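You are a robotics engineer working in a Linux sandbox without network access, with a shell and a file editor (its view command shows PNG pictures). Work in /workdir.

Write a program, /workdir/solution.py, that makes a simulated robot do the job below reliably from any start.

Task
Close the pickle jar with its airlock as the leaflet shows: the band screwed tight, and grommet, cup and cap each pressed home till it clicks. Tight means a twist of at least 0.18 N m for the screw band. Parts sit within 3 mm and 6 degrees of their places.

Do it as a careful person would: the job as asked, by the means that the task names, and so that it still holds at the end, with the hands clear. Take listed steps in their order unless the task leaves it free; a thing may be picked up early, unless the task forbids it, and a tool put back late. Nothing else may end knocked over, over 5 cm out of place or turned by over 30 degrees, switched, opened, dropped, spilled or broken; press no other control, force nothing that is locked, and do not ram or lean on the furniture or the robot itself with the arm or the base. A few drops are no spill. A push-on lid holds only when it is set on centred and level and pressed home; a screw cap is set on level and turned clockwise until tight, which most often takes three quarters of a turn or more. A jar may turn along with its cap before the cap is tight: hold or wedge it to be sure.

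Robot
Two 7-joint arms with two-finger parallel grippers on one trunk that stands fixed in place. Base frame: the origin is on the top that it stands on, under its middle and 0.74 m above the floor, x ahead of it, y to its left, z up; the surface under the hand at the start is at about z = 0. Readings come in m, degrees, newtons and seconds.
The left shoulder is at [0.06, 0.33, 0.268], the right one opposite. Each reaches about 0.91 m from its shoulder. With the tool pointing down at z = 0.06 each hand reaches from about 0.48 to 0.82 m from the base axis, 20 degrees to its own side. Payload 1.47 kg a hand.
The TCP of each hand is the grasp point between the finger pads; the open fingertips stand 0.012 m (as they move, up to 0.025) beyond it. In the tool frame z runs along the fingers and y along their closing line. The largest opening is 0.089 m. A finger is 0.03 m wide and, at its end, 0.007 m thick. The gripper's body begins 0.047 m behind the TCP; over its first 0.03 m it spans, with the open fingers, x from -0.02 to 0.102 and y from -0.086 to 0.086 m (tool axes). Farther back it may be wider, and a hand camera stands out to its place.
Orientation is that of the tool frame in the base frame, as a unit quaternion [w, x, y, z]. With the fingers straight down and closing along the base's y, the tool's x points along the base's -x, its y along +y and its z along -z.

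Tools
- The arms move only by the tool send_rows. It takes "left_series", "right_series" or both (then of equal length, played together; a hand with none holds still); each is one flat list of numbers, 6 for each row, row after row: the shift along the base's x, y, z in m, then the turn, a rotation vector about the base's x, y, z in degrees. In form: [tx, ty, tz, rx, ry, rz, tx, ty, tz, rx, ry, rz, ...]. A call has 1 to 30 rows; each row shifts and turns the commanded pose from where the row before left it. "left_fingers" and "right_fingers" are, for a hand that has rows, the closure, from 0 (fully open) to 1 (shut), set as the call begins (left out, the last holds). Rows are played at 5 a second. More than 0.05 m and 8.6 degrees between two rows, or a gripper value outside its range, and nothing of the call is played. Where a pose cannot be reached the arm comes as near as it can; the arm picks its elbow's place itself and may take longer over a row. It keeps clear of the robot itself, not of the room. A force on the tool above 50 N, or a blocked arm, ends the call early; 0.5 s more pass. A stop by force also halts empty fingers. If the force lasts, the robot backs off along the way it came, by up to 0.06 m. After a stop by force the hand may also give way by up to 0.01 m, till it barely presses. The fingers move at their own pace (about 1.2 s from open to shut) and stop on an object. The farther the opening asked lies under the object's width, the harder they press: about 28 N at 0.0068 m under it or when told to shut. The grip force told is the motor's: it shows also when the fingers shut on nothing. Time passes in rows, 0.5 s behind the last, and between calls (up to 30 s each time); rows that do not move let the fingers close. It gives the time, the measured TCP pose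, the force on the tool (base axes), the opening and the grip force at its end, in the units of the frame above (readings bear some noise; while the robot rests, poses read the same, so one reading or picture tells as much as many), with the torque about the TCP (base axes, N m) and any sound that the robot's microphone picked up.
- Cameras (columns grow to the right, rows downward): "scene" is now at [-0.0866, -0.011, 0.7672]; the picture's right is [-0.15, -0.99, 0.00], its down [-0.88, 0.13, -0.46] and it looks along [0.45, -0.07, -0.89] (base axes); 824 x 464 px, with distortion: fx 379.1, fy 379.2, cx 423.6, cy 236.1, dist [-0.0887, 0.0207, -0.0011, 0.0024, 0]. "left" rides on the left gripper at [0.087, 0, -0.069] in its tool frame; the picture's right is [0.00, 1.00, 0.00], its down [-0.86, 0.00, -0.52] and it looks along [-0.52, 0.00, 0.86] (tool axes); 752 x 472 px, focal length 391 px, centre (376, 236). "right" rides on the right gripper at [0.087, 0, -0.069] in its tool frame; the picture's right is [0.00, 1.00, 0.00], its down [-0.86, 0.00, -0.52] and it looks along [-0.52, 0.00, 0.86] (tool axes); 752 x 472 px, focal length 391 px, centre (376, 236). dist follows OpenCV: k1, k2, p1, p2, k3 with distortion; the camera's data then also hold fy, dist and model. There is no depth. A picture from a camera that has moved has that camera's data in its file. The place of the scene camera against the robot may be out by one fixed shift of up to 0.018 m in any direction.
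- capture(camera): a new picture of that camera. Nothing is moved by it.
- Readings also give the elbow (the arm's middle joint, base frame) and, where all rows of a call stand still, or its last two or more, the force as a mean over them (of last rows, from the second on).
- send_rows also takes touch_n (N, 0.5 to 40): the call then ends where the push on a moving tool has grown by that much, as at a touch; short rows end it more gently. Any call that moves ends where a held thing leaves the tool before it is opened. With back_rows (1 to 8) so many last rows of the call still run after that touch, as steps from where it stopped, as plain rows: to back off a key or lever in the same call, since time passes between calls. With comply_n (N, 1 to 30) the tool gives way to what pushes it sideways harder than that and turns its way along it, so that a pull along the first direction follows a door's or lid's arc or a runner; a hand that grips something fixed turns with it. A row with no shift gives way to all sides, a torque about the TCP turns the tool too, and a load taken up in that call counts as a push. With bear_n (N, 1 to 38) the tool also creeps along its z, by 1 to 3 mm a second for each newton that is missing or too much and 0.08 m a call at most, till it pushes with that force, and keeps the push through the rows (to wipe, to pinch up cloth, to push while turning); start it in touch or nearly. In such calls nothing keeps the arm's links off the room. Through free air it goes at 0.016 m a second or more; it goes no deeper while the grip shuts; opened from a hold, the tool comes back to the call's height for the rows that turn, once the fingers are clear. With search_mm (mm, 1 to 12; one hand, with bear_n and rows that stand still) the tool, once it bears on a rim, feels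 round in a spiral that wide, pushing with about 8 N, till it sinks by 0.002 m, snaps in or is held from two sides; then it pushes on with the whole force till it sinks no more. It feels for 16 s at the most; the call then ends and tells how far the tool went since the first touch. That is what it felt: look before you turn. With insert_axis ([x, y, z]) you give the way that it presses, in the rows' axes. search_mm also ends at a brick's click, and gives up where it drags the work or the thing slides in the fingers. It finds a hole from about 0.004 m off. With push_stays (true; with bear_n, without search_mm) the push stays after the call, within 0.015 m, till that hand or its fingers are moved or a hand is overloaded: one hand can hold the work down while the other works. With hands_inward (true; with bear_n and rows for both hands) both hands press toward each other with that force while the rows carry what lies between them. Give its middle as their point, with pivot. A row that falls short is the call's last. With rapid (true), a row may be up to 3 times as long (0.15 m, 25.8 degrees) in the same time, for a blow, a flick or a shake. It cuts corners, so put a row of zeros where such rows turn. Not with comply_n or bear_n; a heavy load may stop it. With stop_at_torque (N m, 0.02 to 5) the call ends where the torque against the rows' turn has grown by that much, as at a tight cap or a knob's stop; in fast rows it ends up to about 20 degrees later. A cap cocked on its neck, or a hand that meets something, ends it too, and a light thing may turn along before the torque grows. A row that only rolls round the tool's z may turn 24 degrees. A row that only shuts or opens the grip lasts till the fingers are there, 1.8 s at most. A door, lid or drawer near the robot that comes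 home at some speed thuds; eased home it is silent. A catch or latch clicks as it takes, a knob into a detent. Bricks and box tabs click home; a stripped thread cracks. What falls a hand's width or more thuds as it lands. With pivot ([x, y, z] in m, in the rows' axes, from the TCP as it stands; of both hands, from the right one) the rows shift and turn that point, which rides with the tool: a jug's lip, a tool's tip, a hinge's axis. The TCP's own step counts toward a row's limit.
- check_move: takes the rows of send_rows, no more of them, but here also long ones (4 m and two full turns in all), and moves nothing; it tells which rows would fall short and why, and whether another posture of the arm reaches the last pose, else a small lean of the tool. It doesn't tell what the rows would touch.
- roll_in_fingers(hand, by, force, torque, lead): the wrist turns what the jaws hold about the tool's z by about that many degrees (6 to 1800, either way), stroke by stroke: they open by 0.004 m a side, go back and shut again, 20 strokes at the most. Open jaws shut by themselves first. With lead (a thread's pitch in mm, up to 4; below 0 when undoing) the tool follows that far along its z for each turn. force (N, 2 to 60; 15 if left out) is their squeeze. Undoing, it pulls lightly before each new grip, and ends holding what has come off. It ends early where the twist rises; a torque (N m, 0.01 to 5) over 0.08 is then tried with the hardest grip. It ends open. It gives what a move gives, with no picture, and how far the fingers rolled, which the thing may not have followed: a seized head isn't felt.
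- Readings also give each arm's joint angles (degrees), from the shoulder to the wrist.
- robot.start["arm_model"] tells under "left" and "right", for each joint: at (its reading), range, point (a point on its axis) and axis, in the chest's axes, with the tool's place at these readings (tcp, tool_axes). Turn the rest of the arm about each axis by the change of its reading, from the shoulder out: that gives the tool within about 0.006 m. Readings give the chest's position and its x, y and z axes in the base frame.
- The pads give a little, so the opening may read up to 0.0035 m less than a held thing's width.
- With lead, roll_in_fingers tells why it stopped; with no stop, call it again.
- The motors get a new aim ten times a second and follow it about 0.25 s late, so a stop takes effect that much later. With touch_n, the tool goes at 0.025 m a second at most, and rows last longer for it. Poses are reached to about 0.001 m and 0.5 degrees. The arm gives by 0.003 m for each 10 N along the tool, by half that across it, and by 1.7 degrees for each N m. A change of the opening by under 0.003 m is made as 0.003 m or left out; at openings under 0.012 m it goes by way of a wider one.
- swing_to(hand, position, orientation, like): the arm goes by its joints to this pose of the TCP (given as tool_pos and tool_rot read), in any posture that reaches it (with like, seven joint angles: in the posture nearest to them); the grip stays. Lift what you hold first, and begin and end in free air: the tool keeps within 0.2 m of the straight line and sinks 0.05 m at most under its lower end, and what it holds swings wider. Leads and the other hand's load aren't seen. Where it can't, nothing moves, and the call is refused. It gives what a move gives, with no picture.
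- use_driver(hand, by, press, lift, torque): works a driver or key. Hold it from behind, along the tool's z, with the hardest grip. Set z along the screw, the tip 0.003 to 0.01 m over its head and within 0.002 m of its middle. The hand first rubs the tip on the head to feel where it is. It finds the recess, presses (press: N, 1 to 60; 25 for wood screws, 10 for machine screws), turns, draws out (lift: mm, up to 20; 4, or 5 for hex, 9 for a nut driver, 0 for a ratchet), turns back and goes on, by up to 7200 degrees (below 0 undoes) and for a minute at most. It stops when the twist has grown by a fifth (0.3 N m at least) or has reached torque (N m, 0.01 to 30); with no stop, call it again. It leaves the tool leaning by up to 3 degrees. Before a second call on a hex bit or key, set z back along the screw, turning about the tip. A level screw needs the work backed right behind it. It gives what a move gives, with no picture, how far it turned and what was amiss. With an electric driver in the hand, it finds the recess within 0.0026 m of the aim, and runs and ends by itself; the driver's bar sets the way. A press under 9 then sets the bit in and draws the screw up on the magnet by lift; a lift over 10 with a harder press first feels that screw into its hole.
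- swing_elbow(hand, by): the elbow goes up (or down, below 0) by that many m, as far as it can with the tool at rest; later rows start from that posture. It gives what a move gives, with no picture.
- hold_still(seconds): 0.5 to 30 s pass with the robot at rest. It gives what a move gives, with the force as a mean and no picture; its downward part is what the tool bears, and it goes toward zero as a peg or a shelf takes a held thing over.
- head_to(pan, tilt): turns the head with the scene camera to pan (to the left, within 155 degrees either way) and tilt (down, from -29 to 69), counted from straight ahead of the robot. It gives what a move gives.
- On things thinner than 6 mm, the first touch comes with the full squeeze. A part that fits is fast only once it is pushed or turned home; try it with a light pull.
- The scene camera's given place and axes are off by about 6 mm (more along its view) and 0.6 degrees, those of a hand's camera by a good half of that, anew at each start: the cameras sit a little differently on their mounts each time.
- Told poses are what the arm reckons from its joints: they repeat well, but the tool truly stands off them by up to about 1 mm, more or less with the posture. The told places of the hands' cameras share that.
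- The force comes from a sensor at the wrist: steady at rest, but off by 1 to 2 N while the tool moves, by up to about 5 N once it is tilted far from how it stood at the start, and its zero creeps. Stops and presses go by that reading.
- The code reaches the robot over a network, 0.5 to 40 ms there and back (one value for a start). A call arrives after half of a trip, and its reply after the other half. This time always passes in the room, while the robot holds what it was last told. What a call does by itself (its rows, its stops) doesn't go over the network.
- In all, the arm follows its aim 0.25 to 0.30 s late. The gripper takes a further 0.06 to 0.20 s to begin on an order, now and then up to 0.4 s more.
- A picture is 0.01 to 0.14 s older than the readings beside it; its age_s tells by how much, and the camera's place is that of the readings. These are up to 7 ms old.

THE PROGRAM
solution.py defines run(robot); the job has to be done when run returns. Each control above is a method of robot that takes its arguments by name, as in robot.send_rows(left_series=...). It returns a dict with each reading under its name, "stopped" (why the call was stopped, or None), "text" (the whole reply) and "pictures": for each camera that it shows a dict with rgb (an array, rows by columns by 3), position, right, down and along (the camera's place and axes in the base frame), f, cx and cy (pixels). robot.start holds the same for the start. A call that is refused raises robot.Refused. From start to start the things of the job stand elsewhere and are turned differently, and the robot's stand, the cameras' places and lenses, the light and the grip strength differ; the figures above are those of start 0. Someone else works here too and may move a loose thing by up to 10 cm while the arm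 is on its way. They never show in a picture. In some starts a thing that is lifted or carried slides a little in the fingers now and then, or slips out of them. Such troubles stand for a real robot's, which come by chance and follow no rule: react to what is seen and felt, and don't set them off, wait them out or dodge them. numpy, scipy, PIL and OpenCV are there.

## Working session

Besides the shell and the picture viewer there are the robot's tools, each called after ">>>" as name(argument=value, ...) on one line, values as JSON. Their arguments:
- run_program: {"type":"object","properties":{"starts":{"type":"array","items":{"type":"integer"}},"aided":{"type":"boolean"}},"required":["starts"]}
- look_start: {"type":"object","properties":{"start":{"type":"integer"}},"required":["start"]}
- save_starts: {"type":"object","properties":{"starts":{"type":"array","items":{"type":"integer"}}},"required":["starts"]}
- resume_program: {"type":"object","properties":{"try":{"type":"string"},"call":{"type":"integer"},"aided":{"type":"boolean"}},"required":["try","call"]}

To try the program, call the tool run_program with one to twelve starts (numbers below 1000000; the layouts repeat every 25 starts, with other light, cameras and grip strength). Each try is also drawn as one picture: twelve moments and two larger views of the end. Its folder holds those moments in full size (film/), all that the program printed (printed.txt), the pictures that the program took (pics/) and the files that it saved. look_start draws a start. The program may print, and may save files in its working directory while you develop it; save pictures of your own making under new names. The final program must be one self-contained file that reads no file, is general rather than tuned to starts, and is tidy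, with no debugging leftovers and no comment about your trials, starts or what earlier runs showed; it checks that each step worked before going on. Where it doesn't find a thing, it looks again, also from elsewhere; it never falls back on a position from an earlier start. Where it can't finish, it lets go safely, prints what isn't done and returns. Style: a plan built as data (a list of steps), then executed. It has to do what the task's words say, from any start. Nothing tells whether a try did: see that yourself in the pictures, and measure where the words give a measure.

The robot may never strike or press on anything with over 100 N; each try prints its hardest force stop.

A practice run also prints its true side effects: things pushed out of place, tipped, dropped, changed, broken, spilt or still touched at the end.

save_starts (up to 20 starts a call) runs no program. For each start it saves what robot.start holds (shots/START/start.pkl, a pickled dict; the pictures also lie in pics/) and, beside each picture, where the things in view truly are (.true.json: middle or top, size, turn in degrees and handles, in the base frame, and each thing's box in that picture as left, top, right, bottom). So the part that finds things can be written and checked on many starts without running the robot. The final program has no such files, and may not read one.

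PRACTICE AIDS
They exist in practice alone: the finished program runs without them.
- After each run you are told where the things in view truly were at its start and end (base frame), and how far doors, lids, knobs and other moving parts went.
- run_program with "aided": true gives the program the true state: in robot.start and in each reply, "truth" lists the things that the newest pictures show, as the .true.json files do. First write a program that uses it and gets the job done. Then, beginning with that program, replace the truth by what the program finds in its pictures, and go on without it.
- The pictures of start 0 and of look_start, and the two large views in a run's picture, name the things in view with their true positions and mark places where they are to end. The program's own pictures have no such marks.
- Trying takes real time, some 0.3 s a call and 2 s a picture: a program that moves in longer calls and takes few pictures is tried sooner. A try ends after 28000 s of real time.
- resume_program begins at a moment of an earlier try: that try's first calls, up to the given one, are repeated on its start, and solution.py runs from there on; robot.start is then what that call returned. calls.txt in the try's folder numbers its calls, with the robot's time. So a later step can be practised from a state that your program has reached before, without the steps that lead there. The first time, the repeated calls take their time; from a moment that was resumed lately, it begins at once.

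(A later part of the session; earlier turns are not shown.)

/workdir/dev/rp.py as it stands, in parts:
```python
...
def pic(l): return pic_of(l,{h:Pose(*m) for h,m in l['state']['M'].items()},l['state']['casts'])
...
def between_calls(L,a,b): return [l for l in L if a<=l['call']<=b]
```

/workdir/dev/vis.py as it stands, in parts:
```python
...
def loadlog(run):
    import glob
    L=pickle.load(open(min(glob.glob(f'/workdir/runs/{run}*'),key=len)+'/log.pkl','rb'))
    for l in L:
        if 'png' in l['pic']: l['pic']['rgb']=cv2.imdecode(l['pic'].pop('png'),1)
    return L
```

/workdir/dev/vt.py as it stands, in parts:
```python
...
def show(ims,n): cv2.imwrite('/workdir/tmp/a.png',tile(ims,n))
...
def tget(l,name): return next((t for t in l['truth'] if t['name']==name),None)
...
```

```bash
cd /workdir; awk '/DROP cap/{p=1} /DROP cup/{q=1} p||q' runs/038_start1004/log.txt | grep -vE "felt|rows \{\} p|hover" | cut -c1-175 | head -90
```

```text
[294|539] DROP cup f 1.0 a 32
[295|541] Setback while trying to set the cup on: the cup has slipped out of the fingers
[295|541] == mount cup cpu 66
[310|562] LOCATE cup [ 119.  -472.8   18.8] err [-0.   0.2 -0.2] tilt 90/90
[310|562]  picks 7 3s right cost 3.2 lean -60 at [-15.2   0.   29.7] w 0.038 open 0.056 q [ -79.  -35.  -13.  157.    7.   83. -152.]
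[319|587]  hold True err [-0.1  0.1  0.2] tilt 90/90 in tool [18.3  0.  27. ] sup 0.73 n 175 slid 0.73
[327|598]  see grommet True err [ 1.1  0.6 -0.3] tilt 0/0 off [-0.  -0.  -0.3] sup 0.68 n 253 tower sup 0.66 n 289
[329|599]  hold True err [ 0.6  0.2 -0.7] tilt 0/0 in tool [18.2  0.3 26.9] sup 0.60 n 176 slid 0.60
[331|601]    rows {'touch_n': 3.5} p [ 286.1 -141.2  227. ] F [-0.4, 0.4, -0.3] Mz 0.06 w 0.037  10 (right hand): the force on the tool changed by as much as was asked
[332|603]    rows {'touch_n': 3.5} p [ 285.7 -141.1  210.6] F [0.0, 0.4, 0.9] Mz 0.03 w 0.037  19 (right hand): the force on the tool changed by as much as was asked
[333|607]    rows {'touch_n': 3.5} p [ 285.7 -141.   210.6] F [-0.3, 0.4, 0.8] Mz 0.05 w 0.037   3 (right hand): the force on the tool changed by as much as was asked
[339|614]  see cup True err [ 1.1  0.8 -0.8] tilt 0/0 off [0.  0.2 0.3] sup 0.40 n 452 tower sup 0.40 n 456
[339|614] == press cup cpu 74
[343|619] locate_jar jar [ 272.4 -145.9] sure True err [-0.6  0.1] yaw 172.0
[349|625]  see cup True err [ 0.8  0.7 -0.4] tilt 0/0 off [-0.1  0.4  0.6] sup 0.51 n 657 tower sup 0.50 n 918
[351|626]    rows {'touch_n': 3.5} p [ 273.6 -146.7  240.9] F [-0.1, 0.3, 0.5] Mz 0.01 w 0.0224  15 (right hand): the force on the tool changed by as much as was asked
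[352|630]    rows {'touch_n': 3.5} p [ 273.7 -146.5  240.9] F [-0.3, 0.4, 0.6] Mz 0.01 w 0.0224   4 (right hand): the force on the tool changed by as much as was asked
[359|640] == mount bell cpu 76
[364|646] LOCATE bell [ 232.5 -439.7   25. ] err [ 0.5  0.3 -1. ] tilt 0/0
[364|646]  picks 45 3s right cost 2.5 lean -15 at [-5.   0.  27.9] w 0.021 open 0.039 q [-30. -39.  -2. 155.  -1.  78.  -1.]
[373|667]  hold True err [-0.7  0.3 -0.8] tilt 4/0 in tool [ 1.   0.1 28.6] sup 0.67 n 92 slid 0.75
[376|673]    rows {'right_fingers': 0.6996625421822272} p [ 280.3 -147.3  279.3] F [-0.2, 0.6, -0.1] Mz 0.01 w 0.0267 thud, thud 
[377|676] DROP bell f 1.0 a 29
[378|678] Setback while trying to set the bell on: the bell has slipped out of the fingers
[378|678] == mount bell cpu 82
[393|698] LOCATE bell [ 128.3 -252.3   10.3] err [1.3 0.7 0.3] tilt 90/88
[393|698]  NO PICKS
[393|698]  NO PICKS
[393|698] RAKE 1 right [-21.2  21.2   0. ] [-0.1 -0.8 -0.5]
[402|750] == mount bell cpu 146
[411|761] LOCATE bell [ 120.  -245.4   10.3] err [1.  0.6 0.3] tilt 90/88
[411|761]  NO PICKS
[411|761]  NO PICKS
[411|761] RAKE 0
[411|761] Setback while trying to set the bell on: no hand can get at the bell
[412|793] == mount bell cpu 211
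[422|802] LOCATE bell [ 120.  -245.4   10.3] err [1.  0.6 0.3] tilt 90/88
[422|802]  NO PICKS
[422|802]  NO PICKS
[422|802] RAKE 1 left [-17.3  10.    0. ] [-0.7  0.1 -0.7]
[442|873]    resid [ 0.3 -1.3  1.3] [ 61.  62.   9.  49.  30.  96. -49.]
[443|875] == mount bell cpu 278
[455|890] LOCATE bell [ 110.5 -233.3   10.4] err [ 0.5 -0.3  0.4] tilt 90/88
[455|890]  NO PICKS
[455|890]  NO PICKS
[455|890] RAKE 8 left [-30.  52.   0.] [-0.3 -0.4 -0.9]
[463|940] Setback while trying to set the bell on: the left hand fell short: None
[465|944] == mount bell cpu 340
[478|960] LOCATE bell [ 110.4 -233.3   10.4] err [ 0.4 -0.3  0.4] tilt 90/88
[478|960]  NO PICKS
[478|960]  NO PICKS
[478|960] RAKE 1 right [-26.  15.   0.] [-0.  -0.6 -0.8]
[498|1030] == mount bell cpu 399
[506|1038] LOCATE bell [  99.3 -226.2   10.3] err [0.3 0.8 0.3] tilt 90/88
[506|1038]  NO PICKS
[506|1038]  NO PICKS
[506|1038] RAKE 6 left [-18.1  67.6   0. ] [-0.3 -0.4 -0.9]
[522|1107] Setback while trying to set the bell on: the left hand fell short: None
[524|1109] While backing off: the left hand fell short: None
[524|1109] == mount bell cpu 457
[540|1128] LOCATE bell [  99.1 -227.2   10.4] err [ 0.1 -0.2  0.4] tilt 90/88
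[540|1128]  NO PICKS
[540|1128]  NO PICKS
[540|1128] RAKE 12 left [-18.1  67.6   0. ] [-0.3 -0.5 -0.8]
[549|1181] Setback while trying to set the bell on: the left hand fell short: None
[551|1185] == mount bell cpu 510
[568|1207] LOCATE bell [  98.9 -227.4   10.4] err [-0.1 -0.4  0.4] tilt 90/88
[568|1207]  NO PICKS
[568|1207]  NO PICKS
[568|1207] RAKE 12 right [-18.1  67.6   0. ] [-0.4 -0.5 -0.8]
[583|1272] Setback while trying to set the bell on: the right hand fell short: None
[585|1273] While backing off: the right hand fell short: None
[585|1273] == mount bell cpu 575
[596|1284] LOCATE bell [  99.3 -226.3   10.3] err [0.3 0.7 0.3] tilt 90/88
[596|1284]  NO PICKS
[596|1284]  NO PICKS
[596|1284] RAKE 9 right [-18.1  67.6   0. ] [-0.3 -0.8 -0.5]
[602|1335] == mount bell cpu 640
[619|1360] LOCATE bell [ 116.2 -224.3   10.3] err [0.2 0.7 0.3] tilt 90/88
[619|1360]  picks 1 30s left cost 9.7 lean -105 at [-24.5   0.   13.7] w 0.021 open 0.027 q [ 24.  25.  61. 127. -33.  24. 138.]
[638|1426]  hold True err [ 0.6 -0.5 -0. ] tilt 90/89 in tool [19.8  0.1 21.4] sup 0.62 n 186 slid 0.61
[642|1432]    refused swing_to it found no way there; nothing moved
[644|1434]    refused swing_to it found no way there; nothing moved
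[650|1439]  see cup True err [ 0.8 -0.3  0.6] tilt 1/0 off [-0.   0.3  0.7] sup 0.59 n 305 tower sup 0.54 n 305
[652|1440]  hold True err [ 0.6 -0.6  0.7] tilt 0/2 in tool [19.8  0.  21.5] sup 0.41 n 186 slid 0.42
[669|1468]    swing True asked [  7.  27.  71.  26.  -6.  41. 113.] got [ 16.  24.  41.  23.  20.  44. 106.]
[672|1475]    swing False asked [-12.  50.  56. 140. -68. -66. 170.] got [-46.  55.  95. 145. 111.  40.   5.]
[678|1487]    swing False asked [-12.  50.  56. 140. -68. -66. 170.] got [-46.  55.  95. 145. 110.  40.   5.]
[684|1497]  see bell True err [ 0.1  0.2 -0.3] tilt 1/0 off [ 0.4 -0.4 -0.3] sup 0.70 n 136 tower sup 0.61 n 710
[684|1497] == mount cap cpu 681
```

```bash
cd /workdir; awk '/== mount cap/{p=1} p' runs/038_start1004/log.txt | grep -vE "felt|hover" | cut -c1-210 | head -50; grep -c . runs/038_start1004/log.txt; grep "passed its limit" runs/038_start1004/calls.txt | cut -c1-200 | head
```

```text
[684|1497] == mount cap cpu 681
[695|1516] LOCATE cap [ 300.  -557.9    6.4] err [ 0.  -0.9 -0.6] tilt 0/0
[695|1516]  picks 16 1s right cost 0.7 lean 0 at [-0.  -0.  19.4] w 0.044 open 0.062 q [-40. -22.  -3. 151.  -2.  52. -27.]
[704|1534]  hold True err [0.1 0.  0.1] tilt 0/0 in tool [ 0.5  0.  18.9] sup 0.69 n 226 slid 0.69
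[707|1540]    rows {'right_fingers': 0.4364454443194601} p [ 286.4 -204.9  260.4] F [-0.4, 0.3, 0.2] Mz -0.02 w 0.0505 thud 
[708|1543] DROP cap f 0.8 a 31
[709|1545] Setback while trying to set the cap on: the cap has slipped out of the fingers
[709|1545] == mount cap cpu 684
[733|1594] survey jar [ 272.4 -147.2] sure True err [-0.6 -1.2] yaw 172.0 [] 3 {'left': 0.93, 'right': 0.93}
[744|1618] LOCATE cap [ 267.6 -631.3    6.3] err [-32.4 -73.3 -55.7] tilt 180/0
[744|1618]  picks 22 2s right cost 8.5 lean -120 at [-13.8  -0.  -21.3] w 0.044 open 0.062 q [ -80.   28.    6.  102.   25.  104. -155.]
[753|1639]  hold True err [-0.2  0.1 -0.4] tilt 180/180 in tool [-11.4  -0.   22.5] sup 0.56 n 318 slid 0.56
[755|1644]    refused swing_to it found no way there; nothing moved
[763|1656]    refused swing_to it found no way there; nothing moved
[764|1657]    refused swing_to it found no way there; nothing moved
[766|1659]  see cup False err [ 22.9 -18.9   1.1] tilt 2/0 off [3.5 0.3 1.1] sup 0.18 n 270 tower sup 0.15 n 573
[766|1659] Setback while trying to set the cap on: the seat of the cap is not where it was
[767|1661] == mount cap cpu 693
[773|1670] locate_jar jar [ 254.  -129.5] sure True err [ 0.  -0.5] yaw 162.0
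[774|1673]    refused swing_to it found no way there; nothing moved
[775|1674]    refused swing_to it found no way there; nothing moved
[776|1675]    refused swing_to it found no way there; nothing moved
[782|1680]  see cup True err [-0.4  0.5  0.6] tilt 0/0 off [-0.4  0.   0.6] sup 0.44 n 378 tower sup 0.35 n 552
[783|1680]    rows {} p [ 247.6 -106.3  231.3] F [0.3, -0.1, 0.3] Mz -0.04 w 0.0436  e tool passed its limit at 53 N (the readings are from after the stop)
[783|1681] Setback while trying to set the cap on: the right hand fell short: stopped in row 2 (right hand): the force on the tool passed its limit at 53 N (the readings are from after the stop); the commanded 
[785|1684] == mount cap cpu 696
[790|1690] locate_jar jar [ 253.6 -130. ] sure True err [-0.4  0. ] yaw 162.0
[791|1693]    refused swing_to it found no way there; nothing moved
[792|1694]    refused swing_to it found no way there; nothing moved
[793|1695]    refused swing_to it found no way there; nothing moved
[799|1700]  see cup True err [-0.  -0.3  0.5] tilt 0/0 off [ 0.4 -0.4  0.5] sup 0.44 n 372 tower sup 0.35 n 561
[801|1701]    rows {} p [ 257.2 -108.9  225.7] F [-0.2, 0.3, 0.2] Mz 0.05 w 0.0436  e tool passed its limit at 58 N (the readings are from after the stop)
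[801|1702] Setback while trying to set the cap on: the right hand fell short: stopped in row 1 (right hand): the force on the tool passed its limit at 58 N (the readings are from after the stop); the commanded 
[802|1704] == mount cap cpu 698
[807|1710] locate_jar jar [ 254.8 -132.7] sure True err [-0.2  0.3] yaw 161.0
[808|1713]    refused swing_to it found no way there; nothing moved
[809|1714]    refused swing_to it found no way there; nothing moved
[810|1715]    refused swing_to it found no way there; nothing moved
[816|1720]  see cup True err [-0.   0.2  0.1] tilt 0/0 off [ 0.2 -0.1  0.1] sup 0.42 n 373 tower sup 0.39 n 554
[817|1720]    rows {} p [ 251.6 -110.2  229.3] F [-0.1, -0.4, -1.4] Mz 0.01 w 0.0436  e tool passed its limit at 57 N (the readings are from after the stop)
[817|1721] Setback while trying to set the cap on: the right hand fell short: stopped in row 2 (right hand): the force on the tool passed its limit at 57 N (the readings are from after the stop); the commanded 
[818|1723] == mount cap cpu 700
[823|1730] locate_jar jar [ 255.1 -135.1] sure True err [-0.9 -0.1] yaw 161.0
[824|1732]    refused swing_to it found no way there; nothing moved
[825|1733]    refused swing_to it found no way there; nothing moved
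[826|1734]    refused swing_to it found no way there; nothing moved
[830|1737]  see cup True err [ 0.5 -0.9  1.5] tilt 1/0 off [ 0.4 -0.8  1.5] sup 0.53 n 168 tower sup 0.40 n 260
[832|1738]    rows {} p [ 258.8 -115.4  226.4] F [0.1, 0.6, 1.0] Mz 0.01 w 0.0436  e tool passed its limit at 57 N (the readings are from after the stop)
[832|1739] Setback while trying to set the cap on: the right hand fell short: stopped in row 1 (right hand): the force on the tool passed its limit at 57 N (the readings are from after the stop); the commanded 
[833|1741] == mount cap cpu 702
327
```

```bash
cd /workdir; sed -n '752,770p' runs/038_start1004/calls.txt | cut -c1-260; cat > dev/t20.py <<'E'
from rp import *
L=loadlog('038_start1004');ims=[]
for l in between_calls(L,753,783)[:4]:
    p=pic(l);print(l['call'],l['tag'],l['read']['right_joint angles'],l['read']['right_tool_pos'],(t:=tget(l,'pickle jar')) and t['centre']);ims.append(np.uint8(p.rgb[::2,::2,::-1]))
show(ims,4)
E
cd dev; OMP_NUM_THREADS=1 python3 t20.py
```

```text
752 1638.6 s send_rows
753 1638.6 s capture
754 1641.0 s send_rows
755 1643.5 s swing_to
756 1645.0 s swing_to
757 1646.6 s swing_to
758 1649.8 s swing_to
759 1651.5 s swing_to
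760 1651.5 s capture
761 1654.7 s swing_to
762 1654.7 s capture
763 1656.1 s swing_to
764 1657.1 s swing_to
765 1658.1 s swing_to
766 1659.0 s swing_to
767 1661.1 s send_rows
768 1662.9 s swing_to
769 1664.5 s swing_to
770 1666.0 s swing_to
753 /mount:cap/take:cap/measure_hold [-79.4, 35.9, 5.6, 103.3, 24.3, 95.4, -158.2] [0.2642, -0.6442, 0.0827] [0.273, -0.146, 0.07]
760 /mount:cap/set_on:cap/see_on_jar:cup [16.0, -50.5, 3.9, 142.0, 23.1, 82.0, -73.2] [0.2725, -0.1581, 0.3406] [0.253, -0.128, 0.07]
762 /mount:cap/set_on:cap/see_on_jar:cup [12.0, -25.4, 5.7, 125.4, 11.8, 88.6, 46.0] [0.3424, -0.1879, 0.319] [0.253, -0.128, 0.07]
771 /mount:cap/set_on:cap/locate_jar [27.7, -37.5, 5.8, 134.7, 0.7, 81.2, 62.2] [0.307, -0.1667, 0.3212] [0.254, -0.129, 0.07]
```

View /workdir/runs/038_start1004/film.png

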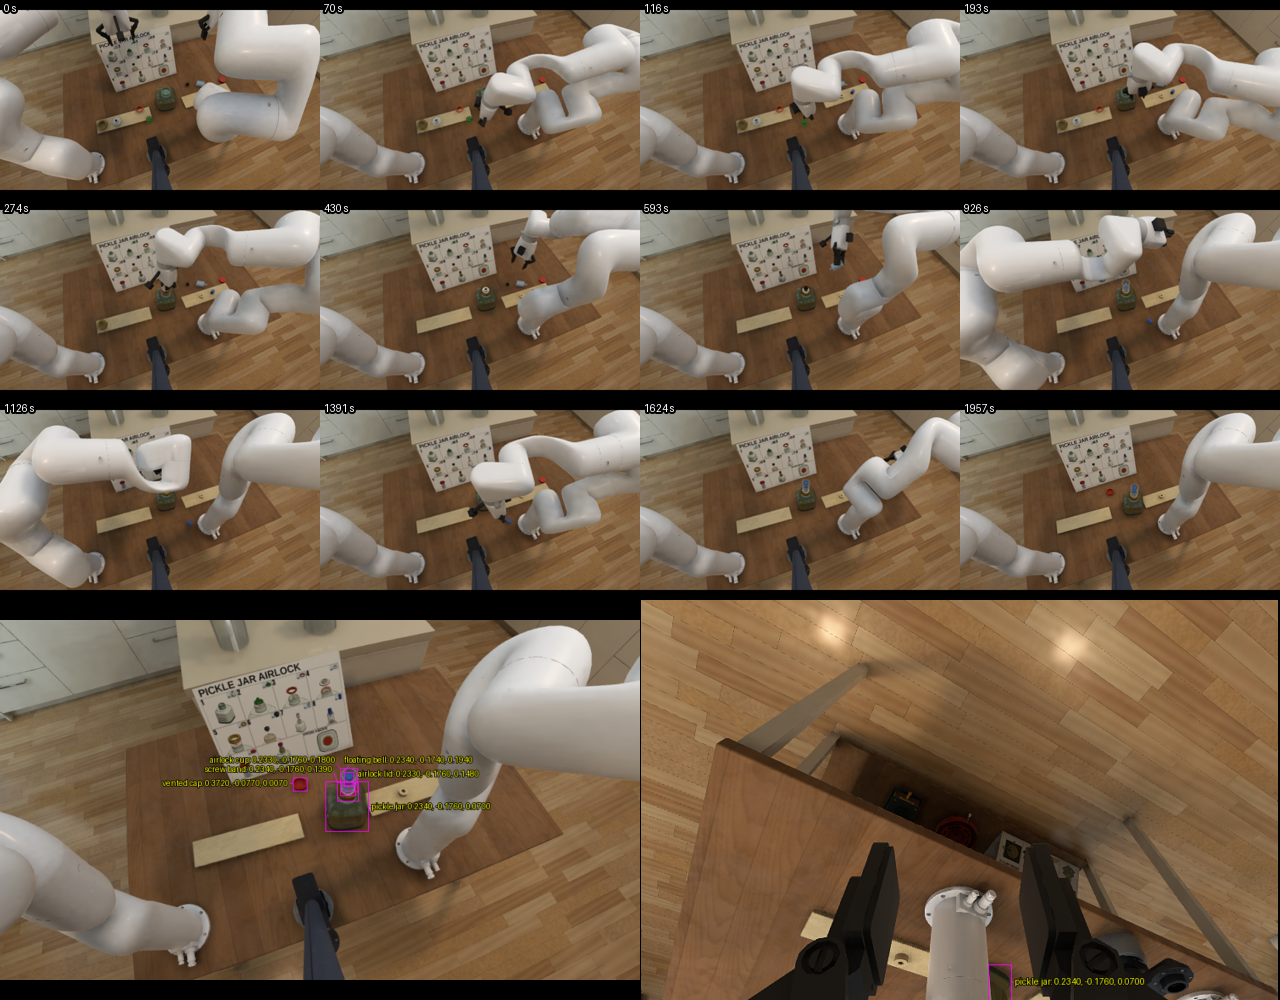

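```bash
cd /workdir; F="DROP|Setback|LOCATE|RAKE|While|picks|laid|NO TRAVEL"; echo 1007; grep -E "$F" runs/038_start1007/log.txt | awk '/DROP/{p=1} p' | cut -c1-170 | head -42; echo 1018; grep -E "$F|resid|rows" runs/038_start1018/log.txt | awk '/LOCATE bell/{p=1} p' | cut -c1-190 | head -14
```

```text
1007
[73|137] DROP seal f 0.2 a 11
[74|138] Setback while trying to set the seal on: the seal has slipped out of the fingers
[84|152] LOCATE seal [165.6  31.8  13.9] err [ 0.6 -0.2 -0.1] tilt 180/180
[84|152]  picks 214 7s right cost 12.3 lean 135 at [  5.6  -0.  -28.5] w 0.039 open 0.057 q [ 56.  17.   4. 107.  20.  96.  25.]
[100|196]  laid [440.5 259.8  31. ] tilt 70
[118|232] LOCATE seal [459.8 254.4   3.9] err [-0.2  0.4 -0.1] tilt 180/180
[118|232]  picks 160 4s right cost 16.7 lean 150 at [ -0.9  -0.  -29.1] w 0.039 open 0.057 q [ 91.  41. -42.  92.  36.  29. 171.]
[135|275]  laid [440.2 259.9  31.3] tilt 85
[150|303] LOCATE seal [469.7 261.7   4. ] err [-0.3 -0.3 -0. ] tilt 180/180
[150|303]  picks 161 4s right cost 16.5 lean 150 at [ -0.9  -0.  -29.1] w 0.039 open 0.057 q [  70.   37.  -15.   88.  -10.   31. -143.]
[164|336] Setback while trying to set the seal on: the seal has slipped out of the fingers
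[177|356] LOCATE seal [147.8 300.5   3.9] err [-0.2  0.5 -0.1] tilt 0/0
[177|356]  picks 3 1s right cost 5.8 lean -30 at [ 1.5  0.  28.1] w 0.048 open 0.066 q [59. 38. 19. 80. 20. 65. 80.]
[181|368] Setback while trying to set the seal on: the right hand fell short: None
[186|373] LOCATE seal [148.  300.6   3.9] err [-0.   0.6 -0.1] tilt 0/0
[186|373]  picks 3 1s right cost 6.8 lean 60 at [10.9  0.  25.6] w 0.048 open 0.066 q [  53.   47.   15.   76.   49.   79. -119.]
[195|398] Setback while trying to set the seal on: the right hand fell short: None
[197|400] While backing off: the right hand fell short: None
[198|401] Setback while trying to set the seal on: the right arm was stopped on its way: stopped (right hand): the arm was blocked (arm near the robot's body); the comman
[200|402] While backing off: the right hand fell short: None
[203|406] Setback while trying to set the seal on: the seal has slipped out of the fingers
[233|471] LOCATE seal [201.2 293.3   3.8] err [53.2 -6.7 -0.2] tilt 180/0
[233|471]  picks 45 3s left cost 16.6 lean 150 at [ -0.9  -0.  -29.1] w 0.039 open 0.057 q [ 28. -38.   1. 160.  -8.  88. -15.]
[247|511]  laid [359.8 239.3  38.9] tilt 80
[261|538] LOCATE seal [323.6 222.6   3.8] err [-0.4 -0.4 -0.2] tilt 180/180
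[261|538]  picks 249 5s left cost 16.5 lean 150 at [ -0.9  -0.  -29.1] w 0.039 open 0.057 q [ 14.  -7.   1. 135.   8.  82.  12.]
[269|565] Setback while trying to set the seal on: the fingers missed the seal
[282|589] LOCATE seal [301.2 175.1   3.8] err [ 0.2  0.1 -0.2] tilt 180/180
[282|589]  picks 251 6s left cost 16.6 lean 150 at [ -0.9  -0.  -29.1] w 0.039 open 0.057 q [ 36.  -6.   0. 133.  -4.  83.  -7.]
[297|633]  laid [360.  240.   38.6] tilt 80
[312|661] LOCATE seal [333.6 229.1   3.8] err [-0.4  0.1 -0.2] tilt 180/180
[312|661]  picks 238 6s left cost 16.4 lean 150 at [ -0.9  -0.  -29.1] w 0.039 open 0.057 q [ 18.  -6.  -3. 133.   7.  82.  12.]
[327|705]  laid [359.7 240.   39.6] tilt 80
[342|734] LOCATE seal [339.9 223.    3.8] err [  6.9  -6.  -56.2] tilt 180/180
[342|734]  picks 236 6s left cost 16.6 lean 150 at [ -0.9  -0.  -29.1] w 0.039 open 0.057 q [  4. -14.   1. 142.  23.  73.  38.]
[357|780]  laid [359.6 240.   39.8] tilt 80
[371|809] LOCATE seal [336.5 232.3   3.8] err [ -2.5   9.3 -55.2] tilt 180/180
[371|809]  picks 237 6s left cost 16.5 lean 150 at [ -0.9  -0.  -29.1] w 0.039 open 0.057 q [ 29.  -9.   1. 136. -14.  79. -23.]
[385|852]  laid [359.6 239.5  39.6] tilt 80
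1018
[690|1373] LOCATE bell [ 170.6 -337.4   10.3] err [0.6 0.6 0.3] tilt 90/90
[690|1373]  picks 2 27s right cost 8.8 lean -120 at [-24.9   0.    7.2] w 0.021 open 0.039 q [  2. -48.  -1. 164.  -3.  94.  -3.]
[694|1409] Setback while trying to set the bell on: the right hand fell short: None
[702|1416] LOCATE bell [ 170.7 -337.4   10.4] err [0.7 0.6 0.4] tilt 90/90
[702|1416]  picks 2 25s right cost 10.3 lean -120 at [-24.9   0.    7.2] w 0.021 open 0.039 q [  2. -48.  -1. 164.  -3.  94.  -3.]
[705|1447] Setback while trying to set the bell on: the right hand fell short: None
[712|1453] LOCATE bell [ 170.8 -337.5   10.4] err [0.8 0.5 0.4] tilt 90/90
[712|1453]  picks 2 30s right cost 11.8 lean -120 at [-24.9   0.    7.2] w 0.021 open 0.039 q [  1. -48.  -1. 164.  -2.  94.  -3.]
[715|1488] Setback while trying to set the bell on: the right hand fell short: None
[722|1495] LOCATE bell [ 170.7 -337.6   10.4] err [0.7 0.4 0.4] tilt 90/90
[722|1495]  picks 2 33s right cost 13.4 lean -120 at [-24.9   0.    7.2] w 0.021 open 0.039 q [  2. -48.  -1. 164.  -3.  94.  -3.]
[725|1530] Setback while trying to set the bell on: the right hand fell short: None
[732|1536] LOCATE bell [ 170.8 -337.5   10.3] err [0.8 0.5 0.3] tilt 90/90
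[732|1536]  picks 2 32s right cost 14.8 lean -120 at [-24.9   0.    7.2] w 0.021 open 0.039 q [  2. -48.  -1. 164.  -3.  94.  -3.]
```

```bash
cd /workdir; F="DROP|Setback|LOCATE|RAKE|While|picks|laid|NO TRAVEL"; for s in 1015 1001; do echo $s; grep -E "$F" runs/038_start$s/log.txt | tac | awk '{print} /DROP/{exit}' | tac | cut -c1-150 | head -7; done; echo 1022;  grep -E "$F" runs/038_start1022/log.txt | awk '/DROP/{p=1} p' | cut -c1-170 | head -16; echo 1009;  grep -E "$F" runs/038_start1009/log.txt | awk '/DROP/{p=1} p' | cut -c1-170 | head -20;  echo 1020;  grep -E "$F" runs/038_start1020/log.txt | awk '/DROP/{p=1} p' | cut -c1-150 | grep -v "not to be seen" | head -30
```

```text
1015
[43|92] DROP guard f 0.4 a -14
[44|94] Setback while trying to set the guard on: the guard has slipped out of the fingers
[57|116] LOCATE guard [202.2 179.7  15.4] err [ 0.2 -0.3 -0.6] tilt 17/19
[57|116]  picks 4 1s right cost 3.5 lean -30 at [-9.7  0.  26.3] w 0.012 open 0.030 q [ 77.  24.  -1.  92.  -3.  76. -15.]
[87|162] Setback while trying to set the guard on: the guard is not seen on its seat
[92|167] LOCATE guard [192.8 101.7 128.4] err [0.8 0.7 1.4] tilt 177/0
[92|167] RAKE 0
1001
[566|1042] DROP cap f 0.8 a 6
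[567|1044] Setback while trying to set the cap on: the cap has slipped out of the fingers
[578|1061] LOCATE cap [ 66.1 -28.3  22. ] err [ 1.1  0.7 -0. ] tilt 90/90
[578|1061] RAKE 0
[578|1061] Setback while trying to set the cap on: no hand can get at the cap
[585|1097] LOCATE cap [ 66.2 -28.4  22. ] err [ 1.2  0.6 -0. ] tilt 90/90
[585|1097] RAKE 0
1022
[73|212] DROP guard f 0.7 a -31
[74|214] Setback while trying to set the guard on: the guard has slipped out of the fingers
[86|235] LOCATE guard [113.3 -51.2  10.2] err [-0.7 -0.2 -0.8] tilt 0/0
[86|235]  picks 6 1s right cost 2.4 lean 0 at [-6.   0.  24.4] w 0.012 open 0.030 q [ 81. -36.  -2. 158.  -1.  57. 155.]
[102|272] Setback while trying to set the guard on: the right arm has no room for a straight move
[125|299] LOCATE seal [252.9  56.3  13.9] err [-0.1 -0.7 -0.1] tilt 0/0
[125|299]  picks 48 1s right cost 1.2 lean 0 at [ 0.   0.  24.1] w 0.048 open 0.066 q [ 59.  -3.   5. 130.   0.  53.  18.]
[138|325] DROP seal f 0.7 a -5
[139|326] Setback while trying to set the seal on: the seal has slipped out of the fingers
[149|342] LOCATE seal [363.3 -64.7   3.8] err [ 0.3 -0.7 -0.2] tilt 0/0
[149|342]  picks 4 1s right cost 6.4 lean 60 at [10.9  0.  25.6] w 0.048 open 0.066 q [ 62.  34.  -4.  92. -26. 108. 153.]
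[163|380]  laid [380.   80.    5.4] tilt 0
[169|389] LOCATE seal [379.2  79.5   3.8] err [-0.8 -0.5 -0.2] tilt 0/0
[169|389]  picks 48 1s right cost 1.1 lean 0 at [ 0.   0.  24.1] w 0.048 open 0.066 q [ 52.  13.  -0. 112.   0.  55. 112.]
[201|435] LOCATE lid [248.4 136.4  18.9] err [-0.6  0.4 -0.1] tilt 0/0
[201|435]  picks 48 1s right cost 0.4 lean 0 at [ 0.   0.  24.4] w 0.026 open 0.044 q [ 59.   9.  10. 114.  -2.  57.  39.]
1009
[40|97] DROP guard f 0.9 a -24
[41|98] Setback while trying to set the guard on: the guard has slipped out of the fingers
[106|250]    NO TRAVEL [158. -61.  11. 173.  -0.  77. -47.] [  52.  -20.   17.  154. -164.  -56. -153.]
[106|250]    NO TRAVEL [158. -61.  11. 173.  -0.  77. -47.] [-150.  -14.    0.  112.    0.   82.    0.]
[106|250] Setback while trying to set the guard on: the left arm finds no way to its rest
[109|259]    NO TRAVEL [156. -62.  12. 173.   1.  77. -49.] [162. -55. -55. 157. 147. -66. -72.]
[138|318] LOCATE guard [-12.  225.6  10.2] err [ 0.  -0.4 -0.8] tilt 131/130
[138|318] RAKE 6 left [ 56.6 -56.6   0. ] [ 0.8 -0.  -0.6]
[166|392] LOCATE guard [ 32.6 180.9   9.7] err [-0.4 -0.1 -1.3] tilt 131/130
[166|392]  picks 26 4s left cost 13.5 lean 150 at [ 19.5  -0.  -22.2] w 0.039 open 0.057 q [  83.  -44.    3.  175.   13.   66. -154.]
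[182|434]  laid [380.3 200.1  30. ] tilt 75
[188|442] LOCATE guard [371.2 194.6   9.7] err [-0.8 -0.4 -1.3] tilt 132/130
[188|442]  picks 50 2s left cost 6.3 lean -75 at [-23.6  -0.  -12.7] w 0.039 open 0.057 q [ 63.  -4.   7. 176.  79. -56.   4.]
[211|481]    NO TRAVEL [ 60.  -6.   8. 171.  83. -55.  -4.] [ 63.  -4.   7. 176.  79. -56.   4.]
[227|517]  laid [380.2 199.7  22.7] tilt 50
[233|526] LOCATE guard [393.  188.7  10.6] err [ 0.  -0.3 -0.4] tilt 0/0
[233|526]  picks 47 1s left cost 0.8 lean 0 at [ 0.   0.  24.4] w 0.012 open 0.030 q [ 27. -17.  -4. 144.  -1.  53. -96.]
[264|573] LOCATE seal [253.7  76.3  13.9] err [-0.3  0.3 -0.1] tilt 0/0
[264|573]  picks 48 1s left cost 1.2 lean 0 at [ 0.   0.  24.1] w 0.048 open 0.066 q [  52.  -26.    0.  151.    0.   55. -158.]
[295|620] LOCATE lid [244.6 155.8  18.9] err [-0.4 -0.2 -0.1] tilt 0/0
1020
[41|90] DROP guard f 0.8 a 31
[42|92] Setback while trying to set the guard on: the guard has slipped out of the fingers
[53|107] LOCATE guard [ 244.  -127.    10.6] err [ 0.  -0.  -0.4] tilt 0/0
[53|107]  picks 12 1s right cost 2.3 lean -15 at [ 0.4  0.  25.2] w 0.012 open 0.030 q [ 64. -25.  -9. 149. -13.  69. -28.]
[87|156] LOCATE seal [281.2 -42.4  13.9] err [ 0.2 -0.4 -0.1] tilt 0/0
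[87|156]  picks 46 1s right cost 1.1 lean 0 at [ 0.   0.  24.1] w 0.048 open 0.066 q [ 59. -17.  -6. 144.  -2.  53. -66.]
[118|199] LOCATE lid [239.3  93.8  19. ] err [ 0.3 -0.2 -0. ] tilt 0/0
[118|199]  picks 48 1s right cost 0.4 lean 0 at [ 0.   0.  24.4] w 0.026 open 0.044 q [ 66.   1.   1. 124.  -0.  55.  37.]
[131|225] DROP lid f 0.5 a 31
[132|226] Setback while trying to set the lid on: the lid has slipped out of the fingers
[163|291] LOCATE lid [372.4 -38.2   9.1] err [0.4 0.8 0.1] tilt 0/0
[163|291]  picks 20 1s left cost 0.7 lean 0 at [ 0.   0.  24.4] w 0.026 open 0.044 q [  49.    6.    1.  120.   -0.   54. -115.]
[197|347] LOCATE band [236.5 175.8  18.5] err [-0.5 -0.2 -0.5] tilt 0/0
[197|347]  picks 48 1s left cost 0.6 lean 0 at [ 0.   0.  18.5] w 0.055 open 0.073 q [  40.  -48.    1.  165.    1.   64. -155.]
[270|482] LOCATE grommet [ 266.4 -337.4   18.5] err [-0.6  0.6 -0.5] tilt 0/0
[270|482]  picks 31 1s left cost 1.8 lean 0 at [ 0.   0.  24.1] w 0.023 open 0.041 q [ 61.  59.  24.  52. -22.  73. 111.]
[333|572] LOCATE cup [ 316.5 -393.8   19.1] err [0.5 0.2 0.1] tilt 90/90
[333|572]  picks 3 1s right cost 3.1 lean -45 at [-14.2   0.   36.1] w 0.038 open 0.056 q [ -48.    4.   16.  126.   16.   92. -161.]
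[346|603] DROP cup f 1.0 a 41
[347|604] Setback while trying to set the cup on: the cup has slipped out of the fingers
```

```bash
cd /workdir; ls; wc -l src/*.py
```

```text
build.sh
dev
pics
runs
shots
solution.py
src
start0
tab.py
tmp
   215 src/a_geom.py
   197 src/b1_shapes.py
   247 src/b2_sight.py
    58 src/b3_things.py
   180 src/c_space.py
    96 src/d_rig.py
   307 src/e_scene.py
   122 src/f_arms.py
   190 src/g_look.py
   273 src/h_grasp.py
   394 src/i_job.py
  2279 total
```

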